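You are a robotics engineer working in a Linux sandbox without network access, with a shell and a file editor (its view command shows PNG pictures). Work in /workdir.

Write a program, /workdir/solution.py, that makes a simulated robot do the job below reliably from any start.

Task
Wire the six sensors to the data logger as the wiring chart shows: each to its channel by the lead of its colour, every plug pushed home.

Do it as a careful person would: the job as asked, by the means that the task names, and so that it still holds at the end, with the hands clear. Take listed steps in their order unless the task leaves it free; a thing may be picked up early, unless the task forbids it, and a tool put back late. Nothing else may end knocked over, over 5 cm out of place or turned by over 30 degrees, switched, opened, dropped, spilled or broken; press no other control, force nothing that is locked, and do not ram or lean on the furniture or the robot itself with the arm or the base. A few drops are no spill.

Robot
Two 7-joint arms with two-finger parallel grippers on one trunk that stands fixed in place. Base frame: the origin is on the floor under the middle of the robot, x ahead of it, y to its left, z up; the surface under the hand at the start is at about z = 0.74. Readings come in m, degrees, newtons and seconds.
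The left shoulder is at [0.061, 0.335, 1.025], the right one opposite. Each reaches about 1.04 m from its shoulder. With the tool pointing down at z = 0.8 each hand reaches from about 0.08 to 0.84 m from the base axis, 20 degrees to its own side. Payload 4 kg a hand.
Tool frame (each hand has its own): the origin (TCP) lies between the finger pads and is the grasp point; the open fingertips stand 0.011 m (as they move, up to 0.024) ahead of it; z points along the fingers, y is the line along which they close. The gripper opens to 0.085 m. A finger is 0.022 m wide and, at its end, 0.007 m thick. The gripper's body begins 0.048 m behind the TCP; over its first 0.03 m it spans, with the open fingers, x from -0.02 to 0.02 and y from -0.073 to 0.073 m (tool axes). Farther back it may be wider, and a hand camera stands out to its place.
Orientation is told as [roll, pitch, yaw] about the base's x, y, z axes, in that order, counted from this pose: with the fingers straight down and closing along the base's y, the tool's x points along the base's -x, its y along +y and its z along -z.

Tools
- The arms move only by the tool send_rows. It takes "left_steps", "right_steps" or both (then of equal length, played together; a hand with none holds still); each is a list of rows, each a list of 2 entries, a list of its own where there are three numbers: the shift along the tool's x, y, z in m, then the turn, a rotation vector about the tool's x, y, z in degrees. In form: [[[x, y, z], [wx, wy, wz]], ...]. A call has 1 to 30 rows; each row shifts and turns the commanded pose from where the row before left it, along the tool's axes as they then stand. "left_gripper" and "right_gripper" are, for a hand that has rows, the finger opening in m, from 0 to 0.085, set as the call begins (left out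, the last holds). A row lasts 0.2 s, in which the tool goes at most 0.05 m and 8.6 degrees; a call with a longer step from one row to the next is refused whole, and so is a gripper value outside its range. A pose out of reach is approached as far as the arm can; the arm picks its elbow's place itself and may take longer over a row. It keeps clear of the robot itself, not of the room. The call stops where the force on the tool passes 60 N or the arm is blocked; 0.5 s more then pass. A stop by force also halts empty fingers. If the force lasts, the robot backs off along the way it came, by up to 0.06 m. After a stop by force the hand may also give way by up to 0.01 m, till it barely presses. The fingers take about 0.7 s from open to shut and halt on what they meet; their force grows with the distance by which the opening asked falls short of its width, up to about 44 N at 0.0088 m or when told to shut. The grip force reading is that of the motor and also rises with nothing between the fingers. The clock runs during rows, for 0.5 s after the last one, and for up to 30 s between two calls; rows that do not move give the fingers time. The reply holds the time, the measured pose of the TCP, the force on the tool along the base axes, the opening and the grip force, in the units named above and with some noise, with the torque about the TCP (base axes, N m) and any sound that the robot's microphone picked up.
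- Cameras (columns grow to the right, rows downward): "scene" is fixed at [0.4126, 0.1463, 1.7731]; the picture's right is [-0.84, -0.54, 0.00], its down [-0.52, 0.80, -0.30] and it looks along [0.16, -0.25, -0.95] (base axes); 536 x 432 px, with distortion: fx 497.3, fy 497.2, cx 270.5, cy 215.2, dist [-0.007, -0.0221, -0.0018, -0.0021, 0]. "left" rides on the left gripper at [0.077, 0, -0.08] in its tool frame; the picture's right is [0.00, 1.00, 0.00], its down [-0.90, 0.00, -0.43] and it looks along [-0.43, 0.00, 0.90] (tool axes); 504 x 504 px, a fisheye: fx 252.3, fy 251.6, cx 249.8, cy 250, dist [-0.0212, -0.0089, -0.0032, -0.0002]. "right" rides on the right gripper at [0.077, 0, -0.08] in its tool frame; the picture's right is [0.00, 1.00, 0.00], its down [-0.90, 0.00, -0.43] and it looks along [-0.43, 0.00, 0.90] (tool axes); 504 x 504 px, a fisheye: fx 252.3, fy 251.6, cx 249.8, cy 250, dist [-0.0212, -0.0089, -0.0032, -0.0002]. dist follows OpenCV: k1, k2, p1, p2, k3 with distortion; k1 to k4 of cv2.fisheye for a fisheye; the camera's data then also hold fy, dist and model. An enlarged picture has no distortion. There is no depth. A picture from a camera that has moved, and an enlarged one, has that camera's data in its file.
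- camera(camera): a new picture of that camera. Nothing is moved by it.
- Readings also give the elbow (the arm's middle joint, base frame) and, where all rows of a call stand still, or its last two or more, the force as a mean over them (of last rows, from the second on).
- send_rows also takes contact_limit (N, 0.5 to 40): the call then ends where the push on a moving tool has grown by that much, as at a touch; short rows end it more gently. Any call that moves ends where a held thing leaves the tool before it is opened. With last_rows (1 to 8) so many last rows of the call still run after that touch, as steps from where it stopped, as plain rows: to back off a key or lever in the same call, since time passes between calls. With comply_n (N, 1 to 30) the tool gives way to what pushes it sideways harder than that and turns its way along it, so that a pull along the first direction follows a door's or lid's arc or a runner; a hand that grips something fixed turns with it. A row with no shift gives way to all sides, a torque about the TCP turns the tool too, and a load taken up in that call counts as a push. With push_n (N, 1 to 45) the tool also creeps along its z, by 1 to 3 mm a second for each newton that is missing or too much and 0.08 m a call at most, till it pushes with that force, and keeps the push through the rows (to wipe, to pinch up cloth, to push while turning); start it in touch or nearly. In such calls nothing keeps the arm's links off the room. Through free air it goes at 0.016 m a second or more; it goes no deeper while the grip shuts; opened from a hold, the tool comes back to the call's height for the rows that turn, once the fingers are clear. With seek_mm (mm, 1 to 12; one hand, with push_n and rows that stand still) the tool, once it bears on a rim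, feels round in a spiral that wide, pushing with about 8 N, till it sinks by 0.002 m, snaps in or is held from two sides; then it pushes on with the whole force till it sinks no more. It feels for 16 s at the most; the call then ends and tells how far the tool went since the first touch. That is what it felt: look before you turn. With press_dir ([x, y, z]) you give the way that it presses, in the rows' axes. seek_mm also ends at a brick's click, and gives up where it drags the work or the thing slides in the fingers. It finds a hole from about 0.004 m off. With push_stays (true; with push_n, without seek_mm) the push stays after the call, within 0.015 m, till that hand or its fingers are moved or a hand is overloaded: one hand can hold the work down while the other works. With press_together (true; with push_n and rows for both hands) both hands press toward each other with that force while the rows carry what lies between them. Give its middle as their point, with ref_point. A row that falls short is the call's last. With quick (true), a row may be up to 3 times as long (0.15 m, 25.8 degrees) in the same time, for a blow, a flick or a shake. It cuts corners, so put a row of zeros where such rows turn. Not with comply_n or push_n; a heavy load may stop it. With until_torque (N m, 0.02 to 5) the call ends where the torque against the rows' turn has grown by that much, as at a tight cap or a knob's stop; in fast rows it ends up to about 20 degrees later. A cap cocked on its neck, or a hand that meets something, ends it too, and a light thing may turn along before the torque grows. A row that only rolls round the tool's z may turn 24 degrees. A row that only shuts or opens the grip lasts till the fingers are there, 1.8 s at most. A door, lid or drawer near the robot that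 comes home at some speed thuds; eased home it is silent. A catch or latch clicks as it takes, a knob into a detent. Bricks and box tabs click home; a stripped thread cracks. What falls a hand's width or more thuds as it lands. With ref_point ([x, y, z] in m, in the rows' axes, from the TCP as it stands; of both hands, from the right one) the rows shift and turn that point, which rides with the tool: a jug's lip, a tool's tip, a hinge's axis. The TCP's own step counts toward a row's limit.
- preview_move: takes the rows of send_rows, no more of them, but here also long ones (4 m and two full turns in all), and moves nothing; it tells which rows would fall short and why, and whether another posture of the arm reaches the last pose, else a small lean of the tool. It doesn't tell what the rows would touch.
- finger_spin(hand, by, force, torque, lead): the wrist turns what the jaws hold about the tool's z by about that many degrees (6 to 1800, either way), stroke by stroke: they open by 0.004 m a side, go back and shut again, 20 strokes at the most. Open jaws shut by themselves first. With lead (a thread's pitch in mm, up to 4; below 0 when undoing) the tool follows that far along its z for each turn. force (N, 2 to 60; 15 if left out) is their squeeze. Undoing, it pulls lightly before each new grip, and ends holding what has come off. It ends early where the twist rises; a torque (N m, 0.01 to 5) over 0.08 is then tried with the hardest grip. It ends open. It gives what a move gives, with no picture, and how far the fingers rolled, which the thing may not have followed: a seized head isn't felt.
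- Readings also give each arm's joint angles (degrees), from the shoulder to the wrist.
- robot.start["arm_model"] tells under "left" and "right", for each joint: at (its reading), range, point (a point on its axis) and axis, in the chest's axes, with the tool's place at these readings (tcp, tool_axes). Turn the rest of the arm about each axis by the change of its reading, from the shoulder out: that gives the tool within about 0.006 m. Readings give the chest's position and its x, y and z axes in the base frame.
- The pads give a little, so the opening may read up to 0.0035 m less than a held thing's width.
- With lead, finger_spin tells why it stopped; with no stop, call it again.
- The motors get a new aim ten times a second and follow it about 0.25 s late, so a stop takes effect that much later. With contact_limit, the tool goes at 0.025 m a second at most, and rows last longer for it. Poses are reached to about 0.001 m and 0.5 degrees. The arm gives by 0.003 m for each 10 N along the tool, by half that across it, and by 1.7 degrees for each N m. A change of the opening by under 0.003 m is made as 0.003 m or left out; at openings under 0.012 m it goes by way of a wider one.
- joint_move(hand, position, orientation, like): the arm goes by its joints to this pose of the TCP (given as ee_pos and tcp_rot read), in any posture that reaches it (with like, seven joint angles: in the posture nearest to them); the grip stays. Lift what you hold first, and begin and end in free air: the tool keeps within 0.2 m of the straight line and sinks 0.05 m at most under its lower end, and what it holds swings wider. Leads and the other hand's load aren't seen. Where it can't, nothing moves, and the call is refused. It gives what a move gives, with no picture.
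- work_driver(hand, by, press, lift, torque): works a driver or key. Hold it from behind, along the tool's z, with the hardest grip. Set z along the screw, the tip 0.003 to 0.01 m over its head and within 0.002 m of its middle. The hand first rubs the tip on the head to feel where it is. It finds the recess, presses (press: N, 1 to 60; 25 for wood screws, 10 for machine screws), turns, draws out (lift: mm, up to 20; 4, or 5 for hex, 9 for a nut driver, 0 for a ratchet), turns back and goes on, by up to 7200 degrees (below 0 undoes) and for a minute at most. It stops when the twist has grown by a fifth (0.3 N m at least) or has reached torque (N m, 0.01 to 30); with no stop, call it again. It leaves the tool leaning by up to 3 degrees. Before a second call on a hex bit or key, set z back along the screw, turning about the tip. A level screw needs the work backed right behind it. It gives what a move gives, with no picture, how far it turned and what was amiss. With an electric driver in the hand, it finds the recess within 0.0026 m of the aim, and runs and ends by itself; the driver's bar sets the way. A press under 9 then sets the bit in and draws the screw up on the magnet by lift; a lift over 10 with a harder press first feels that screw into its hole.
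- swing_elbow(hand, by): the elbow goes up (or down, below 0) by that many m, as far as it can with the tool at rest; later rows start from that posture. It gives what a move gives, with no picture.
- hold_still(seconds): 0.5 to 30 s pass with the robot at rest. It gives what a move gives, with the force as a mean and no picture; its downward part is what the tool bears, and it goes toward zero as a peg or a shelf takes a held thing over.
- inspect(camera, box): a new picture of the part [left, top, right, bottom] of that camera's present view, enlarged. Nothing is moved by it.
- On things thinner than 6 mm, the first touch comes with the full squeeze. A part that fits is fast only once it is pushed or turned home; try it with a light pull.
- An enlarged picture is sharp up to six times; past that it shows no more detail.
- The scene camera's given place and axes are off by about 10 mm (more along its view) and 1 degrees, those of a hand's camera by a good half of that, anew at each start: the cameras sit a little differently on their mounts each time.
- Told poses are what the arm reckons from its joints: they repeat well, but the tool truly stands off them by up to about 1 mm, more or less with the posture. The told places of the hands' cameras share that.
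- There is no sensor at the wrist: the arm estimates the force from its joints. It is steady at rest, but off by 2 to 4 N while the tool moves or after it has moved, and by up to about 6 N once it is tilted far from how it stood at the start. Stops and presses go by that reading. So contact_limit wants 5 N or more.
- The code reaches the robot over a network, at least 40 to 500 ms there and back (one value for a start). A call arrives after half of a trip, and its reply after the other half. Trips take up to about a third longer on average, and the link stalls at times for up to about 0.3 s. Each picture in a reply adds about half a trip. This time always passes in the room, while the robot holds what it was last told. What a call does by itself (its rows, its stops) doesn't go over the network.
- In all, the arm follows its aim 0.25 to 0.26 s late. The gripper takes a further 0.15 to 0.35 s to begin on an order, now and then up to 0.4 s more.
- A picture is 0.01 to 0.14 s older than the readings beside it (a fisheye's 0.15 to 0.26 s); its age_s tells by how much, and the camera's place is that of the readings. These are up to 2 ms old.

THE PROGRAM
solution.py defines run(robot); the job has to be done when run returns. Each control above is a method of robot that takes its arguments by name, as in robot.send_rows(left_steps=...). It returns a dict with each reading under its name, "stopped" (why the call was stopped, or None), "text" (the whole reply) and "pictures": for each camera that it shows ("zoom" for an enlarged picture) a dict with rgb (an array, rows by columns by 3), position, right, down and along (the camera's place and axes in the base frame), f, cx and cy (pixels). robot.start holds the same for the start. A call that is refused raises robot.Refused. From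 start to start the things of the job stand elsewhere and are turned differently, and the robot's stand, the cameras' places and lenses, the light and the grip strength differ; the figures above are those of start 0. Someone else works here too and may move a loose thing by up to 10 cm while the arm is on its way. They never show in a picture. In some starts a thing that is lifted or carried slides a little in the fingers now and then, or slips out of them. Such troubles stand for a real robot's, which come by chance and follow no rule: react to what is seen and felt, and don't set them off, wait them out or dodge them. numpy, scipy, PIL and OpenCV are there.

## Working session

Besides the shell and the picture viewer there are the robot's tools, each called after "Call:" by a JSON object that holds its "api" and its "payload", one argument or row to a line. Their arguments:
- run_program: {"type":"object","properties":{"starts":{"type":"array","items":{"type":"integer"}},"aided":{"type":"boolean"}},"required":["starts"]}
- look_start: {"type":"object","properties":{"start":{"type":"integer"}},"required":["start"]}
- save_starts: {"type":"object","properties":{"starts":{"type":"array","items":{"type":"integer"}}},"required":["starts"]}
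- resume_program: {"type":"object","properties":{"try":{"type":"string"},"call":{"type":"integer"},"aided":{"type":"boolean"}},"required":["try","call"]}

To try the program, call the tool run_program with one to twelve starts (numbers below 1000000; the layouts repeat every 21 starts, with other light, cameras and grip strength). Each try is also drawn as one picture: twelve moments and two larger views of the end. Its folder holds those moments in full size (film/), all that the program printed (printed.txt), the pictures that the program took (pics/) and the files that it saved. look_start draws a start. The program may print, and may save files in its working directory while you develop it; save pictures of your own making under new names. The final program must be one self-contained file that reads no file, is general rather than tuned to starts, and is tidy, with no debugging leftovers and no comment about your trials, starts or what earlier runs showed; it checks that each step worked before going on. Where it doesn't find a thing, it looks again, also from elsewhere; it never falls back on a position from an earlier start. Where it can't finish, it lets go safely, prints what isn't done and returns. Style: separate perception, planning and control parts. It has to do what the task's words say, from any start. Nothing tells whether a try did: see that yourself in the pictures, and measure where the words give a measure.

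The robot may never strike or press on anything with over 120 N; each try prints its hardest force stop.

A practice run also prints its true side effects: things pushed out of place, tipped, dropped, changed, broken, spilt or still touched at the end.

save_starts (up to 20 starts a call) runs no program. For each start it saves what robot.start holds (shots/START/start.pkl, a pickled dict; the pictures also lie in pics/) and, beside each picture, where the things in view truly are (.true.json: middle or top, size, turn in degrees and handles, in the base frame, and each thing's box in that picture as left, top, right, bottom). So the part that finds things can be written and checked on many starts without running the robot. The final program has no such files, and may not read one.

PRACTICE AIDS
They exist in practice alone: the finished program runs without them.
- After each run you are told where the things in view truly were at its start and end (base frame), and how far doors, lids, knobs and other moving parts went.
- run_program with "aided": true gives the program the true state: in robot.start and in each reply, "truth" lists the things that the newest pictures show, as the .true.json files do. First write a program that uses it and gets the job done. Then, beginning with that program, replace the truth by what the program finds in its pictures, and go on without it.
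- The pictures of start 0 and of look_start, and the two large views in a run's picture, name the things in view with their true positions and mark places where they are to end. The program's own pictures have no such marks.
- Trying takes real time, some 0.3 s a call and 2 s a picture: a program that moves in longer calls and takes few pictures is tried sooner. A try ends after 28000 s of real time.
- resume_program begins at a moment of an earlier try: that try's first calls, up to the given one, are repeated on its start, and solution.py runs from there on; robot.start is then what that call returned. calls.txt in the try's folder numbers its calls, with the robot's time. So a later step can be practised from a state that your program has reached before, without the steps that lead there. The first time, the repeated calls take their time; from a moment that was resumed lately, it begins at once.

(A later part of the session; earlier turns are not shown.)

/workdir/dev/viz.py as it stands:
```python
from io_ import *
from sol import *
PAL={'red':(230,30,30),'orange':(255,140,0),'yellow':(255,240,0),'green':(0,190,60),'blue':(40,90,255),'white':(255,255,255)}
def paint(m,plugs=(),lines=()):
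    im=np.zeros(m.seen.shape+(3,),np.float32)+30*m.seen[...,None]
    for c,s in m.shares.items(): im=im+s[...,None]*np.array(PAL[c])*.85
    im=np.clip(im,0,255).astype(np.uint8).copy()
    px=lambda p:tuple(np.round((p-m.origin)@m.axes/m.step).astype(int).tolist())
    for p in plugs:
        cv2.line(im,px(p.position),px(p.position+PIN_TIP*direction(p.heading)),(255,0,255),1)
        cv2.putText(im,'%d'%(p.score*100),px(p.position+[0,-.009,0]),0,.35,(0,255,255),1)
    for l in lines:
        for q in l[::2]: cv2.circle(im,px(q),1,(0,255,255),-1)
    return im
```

View /workdir/runs/022_start22/film.png

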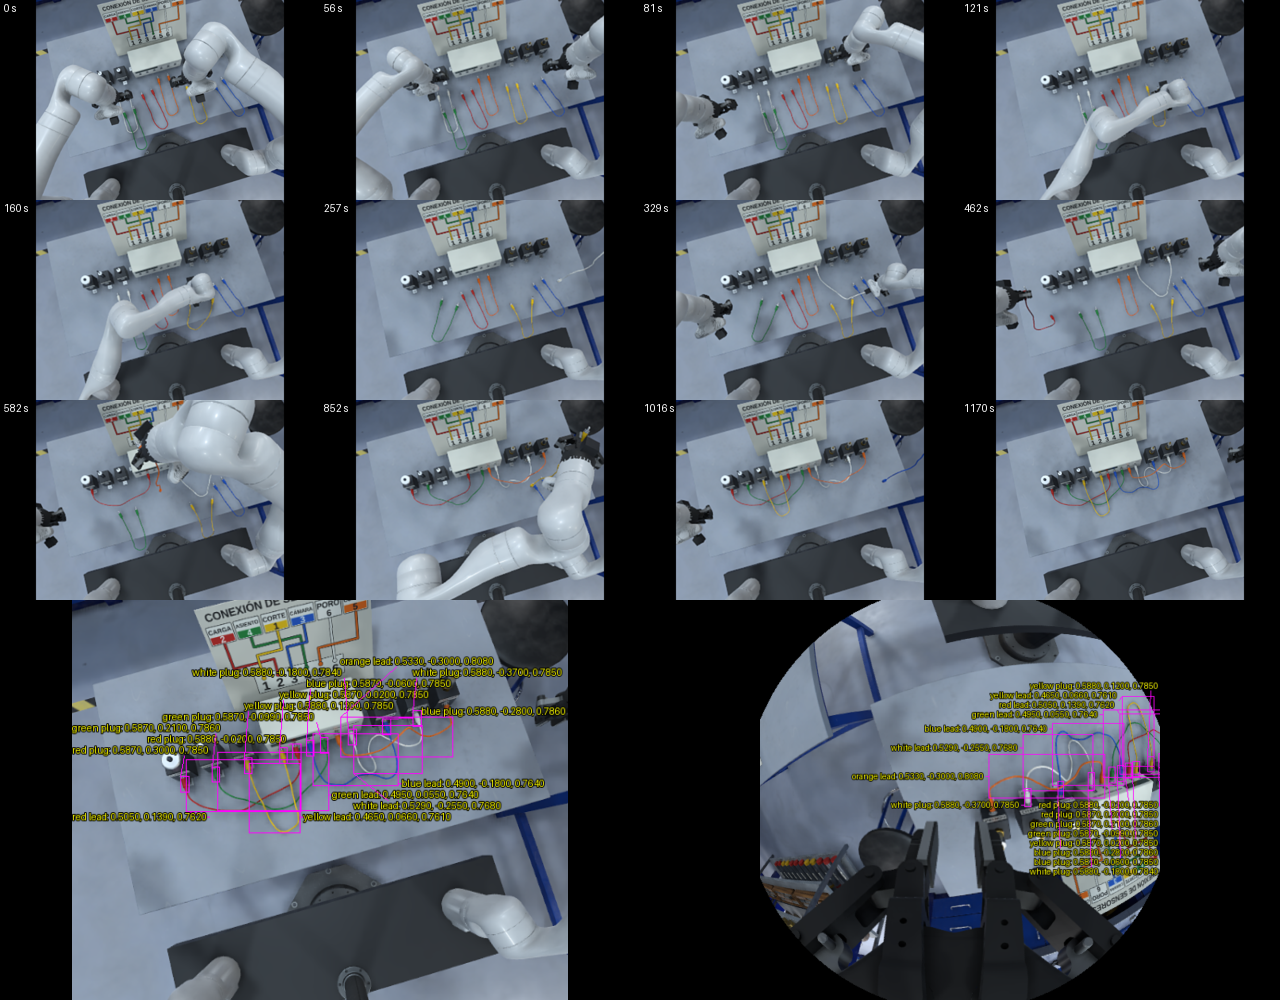

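Call:
{"api": "run_program", "payload": {
  "starts": [23,25,26,28,29,30,32,34]
}}

```text
start 23: the program ran to its end; ended at 1348 s after 556 calls; force stops 0; side effects: none; picture: runs/023_start23/film.png
truly, at the start (base frame, m): red lead middle [0.465, 0.047, 0.743]; red plug middle [0.593, 0.07, 0.747], turned -93.0 degrees; red plug middle [0.589, 0.01, 0.747], turned -93.0 degrees; green lead middle [0.371, 0.198, 0.743]; green plug middle [0.5, 0.215, 0.747], turned -96.0 degrees; green plug middle [0.494, 0.155, 0.747], turned -96.0 degrees; yellow lead middle [0.431, -0.266, 0.745]; yellow plug middle [0.536, -0.189, 0.747], turned -69.0 degrees; yellow plug middle [0.559, -0.245, 0.747], turned -68.0 degrees; blue lead middle [0.419, -0.303, 0.746]; blue plug middle [0.547, -0.315, 0.747], turned -102.0 degrees; blue plug middle [0.53, -0.374, 0.747], turned -110.0 degrees; white lead middle [0.466, 0.187, 0.744]; white plug middle [0.592, 0.21, 0.747], turned -92.0 degrees; white plug middle [0.59, 0.15, 0.747], turned -92.0 degrees; orange lead middle [0.474, -0.09, 0.743]
truly, at the end (base frame, m): red lead middle [0.567, 0.193, 0.766]; red plug middle [0.638, 0.031, 0.785], turned 88.0 degrees; red plug middle [0.637, 0.35, 0.785], turned -89.0 degrees; green lead middle [0.57, 0.111, 0.756]; green plug middle [0.637, -0.05, 0.785], turned -91.0 degrees; green plug middle [0.637, 0.26, 0.785], turned -90.0 degrees; yellow lead middle [0.565, 0.165, 0.783]; yellow plug middle [0.637, 0.07, 0.785], turned -90.0 degrees; yellow plug middle [0.636, 0.17, 0.786], turned 87.0 degrees; blue lead middle [0.528, -0.127, 0.761]; blue plug middle [0.638, -0.01, 0.785], turned 90.0 degrees; blue plug middle [0.637, -0.23, 0.785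], turned 88.0 degrees; white lead middle [0.524, -0.24, 0.763]; white plug middle [0.638, -0.32, 0.785], turned 89.0 degrees; white plug middle [0.637, -0.13, 0.785], turned -90.0 degrees; orange lead middle [0.55, -0.25, 0.762]
All six sensors are wired, with every plug home.

start 25: the program ran to its end; ended at 1427 s after 535 calls; force stops 0; side effects: none; picture: runs/023_start25/film.png
truly, at the start (base frame, m): red lead middle [0.399, -0.11, 0.743]; red plug middle [0.509, -0.04, 0.747], turned -71.0 degrees; red plug middle [0.528, -0.097, 0.747], turned -71.0 degrees; green lead middle [0.348, 0.168, 0.743]; green plug middle [0.469, 0.215, 0.747], turned -82.0 degrees; green plug middle [0.478, 0.156, 0.747], turned -82.0 degrees; yellow lead middle [0.411, -0.33, 0.743]; yellow plug middle [0.529, -0.276, 0.747], turned -79.0 degrees; yellow plug middle [0.541, -0.335, 0.747], turned -79.0 degrees; blue lead middle [0.417, -0.464, 0.743]; blue plug middle [0.536, -0.411, 0.747], turned -80.0 degrees; blue plug middle [0.547, -0.47, 0.747], turned -79.0 degrees; white lead middle [0.403, 0.064, 0.743]; white plug middle [0.533, 0.063, 0.747], turned -104.0 degrees; white plug middle [0.519, 0.005, 0.747], turned -104.0 degrees; orange lead middle [0.401, -0.225, 0.743]
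truly, at the end (base frame, m): red lead middle [0.517, 0.088, 0.761]; red plug middle [0.587, -0.07, 0.786], turned -90.0 degrees; red plug middle [0.588, 0.25, 0.785], turned -90.0 degrees; green lead middle [0.494, 0.005, 0.767]; green plug middle [0.588, 0.16, 0.785], turned -90.0 degrees; green plug middle [0.588, -0.15, 0.785], turned -90.0 degrees; yellow lead middle [0.466, 0.017, 0.759]; yellow plug middle [0.588, 0.07, 0.785], turned -90.0 degrees; yellow plug middle [0.588, -0.03, 0.785], turned -90.0 degrees; blue lead middle [0.477, -0.224, 0.764]; blue plug middle [0.588, -0.33, 0.785], turned 90.0 degrees; blue plug middle [0.587, -0.11, 0.785], turned -90.0 degrees; white lead middle [0.474, -0.328, 0.764]; white plug middle [0.588, -0.42, 0.785], turned 90.0 degrees; white plug middle [0.587, -0.23, 0.785], turned -90.0 degrees; orange lead middle [0.5, -0.351, 0.761]
All six sensors are wired, with every plug home.

start 26: the program ran to its end; ended at 1317 s after 559 calls; force stops 0; side effects: none; picture: runs/023_start26/film.png
truly, at the start (base frame, m): red lead middle [0.417, -0.042, 0.743]; red plug middle [0.524, 0.001, 0.747], turned -62.0 degrees; red plug middle [0.552, -0.052, 0.747], turned -62.0 degrees; green lead middle [0.348, 0.176, 0.743]; green plug middle [0.452, 0.255, 0.747], turned -66.0 degrees; green plug middle [0.476, 0.201, 0.747], turned -66.0 degrees; yellow lead middle [0.357, -0.31, 0.743]; yellow plug middle [0.474, -0.253, 0.747], turned -77.0 degrees; yellow plug middle [0.487, -0.312, 0.747], turned -77.0 degrees; blue lead middle [0.366, -0.396, 0.743]; blue plug middle [0.494, -0.373, 0.747], turned -93.0 degrees; blue plug middle [0.491, -0.433, 0.747], turned -93.0 degrees; white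 lead middle [0.403, 0.079, 0.743]; white plug middle [0.521, 0.134, 0.747], turned -78.0 degrees; white plug middle [0.533, 0.076, 0.747], turned -78.0 degrees; orange lead middle [0.355, -0.104, 0.743]
truly, at the end (base frame, m): red lead middle [0.506, 0.14, 0.762]; red plug middle [0.588, -0.02, 0.785], turned -91.0 degrees; red plug middle [0.587, 0.3, 0.785], turned 90.0 degrees; green lead middle [0.493, 0.055, 0.77]; green plug middle [0.587, 0.21, 0.786], turned -89.0 degrees; green plug middle [0.587, -0.099, 0.785], turned -91.0 degrees; yellow lead middle [0.466, 0.074, 0.762]; yellow plug middle [0.588, 0.02, 0.785], turned -90.0 degrees; yellow plug middle [0.588, 0.12, 0.785], turned 91.0 degrees; blue lead middle [0.501, -0.184, 0.759]; blue plug middle [0.587, -0.28, 0.785], turned -89.0 degrees; blue plug middle [0.588, -0.06, 0.785], turned -90.0 degrees; white lead middle [0.471, -0.276, 0.763]; white plug middle [0.588, -0.18, 0.785], turned -90.0 degrees; white plug middle [0.588, -0.37, 0.785], turned -90.0 degrees; orange lead middle [0.511, -0.297, 0.771]
All six sensors are wired, with every plug home.

start 28: the program ran to its end; ended at 1549 s after 583 calls; force stops 0; side effects: none; picture: runs/023_start28/film.png
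truly, at the start (base frame, m): red lead middle [0.384, -0.162, 0.744]; red plug middle [0.466, -0.077, 0.747], turned -65.0 degrees; red plug middle [0.515, -0.113, 0.747], turned -61.0 degrees; green lead middle [0.306, 0.117, 0.742]; green plug middle [0.435, 0.131, 0.747], turned -97.0 degrees; green plug middle [0.428, 0.071, 0.747], turned -97.0 degrees; yellow lead middle [0.306, -0.209, 0.742]; yellow plug middle [0.432, -0.21, 0.747], turned -99.0 degrees; yellow plug middle [0.428, -0.258, 0.747], turned -100.0 degrees; blue lead middle [0.368, -0.427, 0.743]; blue plug middle [0.498, -0.437, 0.747], turned -108.0 degrees; blue plug middle [0.479, -0.495, 0.747], turned -108.0 degrees; white lead middle [0.411, -0.01, 0.743]; white plug middle [0.521, 0.059, 0.747], turned -71.0 degrees; white plug middle [0.54, 0.002, 0.747], turned -71.0 degrees; orange lead middle [0.407, -0.202, 0.745]
truly, at the end (base frame, m): red lead middle [0.5, 0.085, 0.77]; red plug middle [0.587, 0.25, 0.786], turned -90.0 degrees; red plug middle [0.587, -0.07, 0.785], turned -90.0 degrees; green lead middle [0.495, 0.006, 0.762]; green plug middle [0.588, 0.16, 0.785], turned -90.0 degrees; green plug middle [0.587, -0.149, 0.785], turned -91.0 degrees; yellow lead middle [0.466, 0.021, 0.76]; yellow plug middle [0.588, 0.07, 0.785], turned -90.0 degrees; yellow plug middle [0.588, -0.03, 0.785], turned -90.0 degrees; blue lead middle [0.489, -0.226, 0.762]; blue plug middle [0.588, -0.33, 0.785], turned -90.0 degrees; blue plug middle [0.588, -0.11, 0.785], turned -90.0 degrees; white lead middle [0.472, -0.329, 0.761]; white plug middle [0.588, -0.23, 0.785], turned -90.0 degrees; white plug middle [0.588, -0.42, 0.785], turned -90.0 degrees; orange lead middle [0.505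, -0.347, 0.767]
All six sensors are wired, with every plug home.

start 29: the program ran to its end; ended at 1457 s after 557 calls; force stops 0; side effects: none; picture: runs/023_start29/film.png
truly, at the start (base frame, m): red lead middle [0.441, 0.054, 0.743]; red plug middle [0.561, 0.105, 0.747], turned -80.0 degrees; red plug middle [0.571, 0.045, 0.747], turned -80.0 degrees; green lead middle [0.432, 0.348, 0.743]; green plug middle [0.553, 0.394, 0.747], turned -82.0 degrees; green plug middle [0.561, 0.335, 0.747], turned -82.0 degrees; yellow lead middle [0.406, -0.204, 0.743]; yellow plug middle [0.526, -0.154, 0.747], turned -80.0 degrees; yellow plug middle [0.536, -0.213, 0.747], turned -80.0 degrees; blue lead middle [0.379, -0.288, 0.743]; blue plug middle [0.508, -0.27, 0.747], turned -95.0 degrees; blue plug middle [0.503, -0.329, 0.747], turned -95.0 degrees; white lead middle [0.402, 0.209, 0.743]; white plug middle [0.532, 0.212, 0.747], turned -102.0 degrees; white plug middle [0.52, 0.153, 0.747], turned -102.0 degrees; orange lead middle [0.457, -0.057, 0.743]
truly, at the end (base frame, m): red lead middle [0.549, 0.241, 0.763]; red plug middle [0.637, 0.4, 0.785], turned -89.0 degrees; red plug middle [0.637, 0.08, 0.786], turned -91.0 degrees; green lead middle [0.556, 0.156, 0.767]; green plug middle [0.637, 0.0, 0.785], turned -91.0 degrees; green plug middle [0.638, 0.31, 0.785], turned 91.0 degrees; yellow lead middle [0.546, 0.198, 0.78]; yellow plug middle [0.637, 0.12, 0.785], turned -90.0 degrees; yellow plug middle [0.638, 0.22, 0.785], turned -89.0 degrees; blue lead middle [0.525, -0.071, 0.761]; blue plug middle [0.638, 0.04, 0.785], turned -90.0 degrees; blue plug middle [0.638, -0.18, 0.785], turned -90.0 degrees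; white lead middle [0.521, -0.173, 0.761]; white plug middle [0.638, -0.08, 0.785], turned -89.0 degrees; white plug middle [0.636, -0.27, 0.785], turned -91.0 degrees; orange lead middle [0.551, -0.201, 0.766]
All six sensors are wired, with every plug home.

start 30: the program ran to its end; ended at 1626 s after 594 calls; force stops 0; side effects: none; picture: runs/023_start30/film.png
truly, at the start (base frame, m): red lead middle [0.458, -0.077, 0.743]; red plug middle [0.588, -0.073, 0.747], turned -102.0 degrees; red plug middle [0.575, -0.132, 0.747], turned -102.0 degrees; green lead middle [0.475, 0.154, 0.743]; green plug middle [0.6, 0.191, 0.747], turned -87.0 degrees; green plug middle [0.603, 0.131, 0.747], turned -87.0 degrees; yellow lead middle [0.51, -0.315, 0.743]; yellow plug middle [0.64, -0.313, 0.747], turned -103.0 degrees; yellow plug middle [0.627, -0.372, 0.747], turned -103.0 degrees; blue lead middle [0.48, -0.488, 0.743]; blue plug middle [0.601, -0.441, 0.747], turned -82.0 degrees; blue plug middle [0.609, -0.501, 0.747], turned -82.0 degrees; white lead middle [0.484, 0.015, 0.743]; white plug middle [0.6, 0.075, 0.747], turned -76.0 degrees; white plug middle [0.614, 0.017, 0.747], turned -76.0 degrees; orange lead middle [0.466, -0.166, 0.743]
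truly, at the end (base frame, m): red lead middle [0.597, 0.039, 0.768]; red plug middle [0.687, 0.2, 0.786], turned -91.0 degrees; red plug middle [0.688, -0.12, 0.785], turned -91.0 degrees; green lead middle [0.593, -0.044, 0.765]; green plug middle [0.687, 0.109, 0.785], turned -89.0 degrees; green plug middle [0.687, -0.2, 0.785], turned -91.0 degrees; yellow lead middle [0.567, -0.028, 0.757]; yellow plug middle [0.688, 0.02, 0.785], turned -90.0 degrees; yellow plug middle [0.688, -0.08, 0.785], turned -90.0 degrees; blue lead middle [0.6, -0.284, 0.76]; blue plug middle [0.688, -0.38, 0.786], turned -90.0 degrees; blue plug middle [0.688, -0.16, 0.785], turned -90.0 degrees; white lead middle [0.572, -0.382, 0.767]; white plug middle [0.687, -0.47, 0.785], turned 90.0 degrees; white plug middle [0.688, -0.28, 0.785], turned -90.0 degrees; orange lead middle [0.616, -0.4, 0.76]
All six sensors are wired, with every plug home.

start 32: the program ran to its end; ended at 1292 s after 555 calls; force stops 0; side effects: none; picture: runs/023_start32/film.png
truly, at the start (base frame, m): red lead middle [0.387, 0.109, 0.743]; red plug middle [0.513, 0.141, 0.747], turned -89.0 degrees; red plug middle [0.514, 0.08, 0.747], turned -89.0 degrees; green lead middle [0.377, 0.372, 0.743]; green plug middle [0.506, 0.39, 0.747], turned -95.0 degrees; green plug middle [0.5, 0.33, 0.747], turned -95.0 degrees; yellow lead middle [0.386, -0.175, 0.743]; yellow plug middle [0.515, -0.157, 0.747], turned -95.0 degrees; yellow plug middle [0.509, -0.217, 0.747], turned -95.0 degrees; blue lead middle [0.391, -0.331, 0.743]; blue plug middle [0.503, -0.265, 0.747], turned -73.0 degrees; blue plug middle [0.521, -0.322, 0.747], turned -73.0 degrees; white lead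 middle [0.392, 0.244, 0.743]; white plug middle [0.52, 0.272, 0.747], turned -91.0 degrees; white plug middle [0.518, 0.212, 0.747], turned -91.0 degrees; orange lead middle [0.388, -0.026, 0.743]
truly, at the end (base frame, m): red lead middle [0.52, 0.24, 0.78]; red plug middle [0.588, 0.4, 0.785], turned 91.0 degrees; red plug middle [0.588, 0.081, 0.785], turned 88.0 degrees; green lead middle [0.493, 0.155, 0.766]; green plug middle [0.588, 0.31, 0.785], turned -89.0 degrees; green plug middle [0.587, 0.001, 0.785], turned -92.0 degrees; yellow lead middle [0.466, 0.165, 0.758]; yellow plug middle [0.588, 0.22, 0.785], turned -90.0 degrees; yellow plug middle [0.587, 0.12, 0.785], turned -90.0 degrees; blue lead middle [0.478, -0.073, 0.759]; blue plug middle [0.586, -0.18, 0.785], turned 91.0 degrees; blue plug middle [0.588, 0.04, 0.785], turned -90.0 degrees; white lead middle [0.471, -0.174, 0.763]; white plug middle [0.587, -0.08, 0.785], turned -90.0 degrees; white plug middle [0.587, -0.27, 0.786], turned -90.0 degrees; orange lead middle [0.498, -0.198, 0.765]
All six sensors are wired, with every plug home.

start 34: the program ran to its end; ended at 1365 s after 516 calls; force stops 0; side effects: none; picture: runs/023_start34/film.png
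truly, at the start (base frame, m): red lead middle [0.472, 0.043, 0.743]; red plug middle [0.584, 0.109, 0.747], turned -73.0 degrees; red plug middle [0.602, 0.052, 0.747], turned -73.0 degrees; green lead middle [0.44, 0.44, 0.743]; green plug middle [0.563, 0.398, 0.747], turned -122.0 degrees; green plug middle [0.531, 0.347, 0.747], turned -122.0 degrees; yellow lead middle [0.417, -0.205, 0.743]; yellow plug middle [0.525, -0.133, 0.747], turned -69.0 degrees; yellow plug middle [0.546, -0.189, 0.747], turned -69.0 degrees; blue lead middle [0.407, -0.3, 0.743]; blue plug middle [0.537, -0.285, 0.747], turned -98.0 degrees; blue plug middle [0.529, -0.345, 0.747], turned -98.0 degrees; white lead middle [0.398, 0.212, 0.743]; white plug middle [0.528, 0.211, 0.747], turned -104.0 degrees; white plug middle [0.514, 0.153, 0.747], turned -104.0 degrees; orange lead middle [0.432, -0.045, 0.743]
truly, at the end (base frame, m): red lead middle [0.549, 0.241, 0.762]; red plug middle [0.637, 0.4, 0.785], turned -89.0 degrees; red plug middle [0.638, 0.08, 0.785], turned -91.0 degrees; green lead middle [0.545, 0.155, 0.762]; green plug middle [0.638, 0.31, 0.785], turned -90.0 degrees; green plug middle [0.638, 0.0, 0.785], turned -91.0 degrees; yellow lead middle [0.515, 0.178, 0.768]; yellow plug middle [0.638, 0.12, 0.785], turned -90.0 degrees; yellow plug middle [0.638, 0.22, 0.786], turned 88.0 degrees; blue lead middle [0.544, -0.083, 0.76]; blue plug middle [0.638, -0.18, 0.785], turned -90.0 degrees; blue plug middle [0.638, 0.04, 0.785], turned -90.0 degrees; white lead middle [0.548, -0.193, 0.762]; white plug middle [0.638, -0.27, 0.785], turned -90.0 degrees; white plug middle [0.637, -0.08, 0.785], turned -90.0 degrees; orange lead middle [0.549, -0.2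, 0.763]
All six sensors are wired, with every plug home.
```

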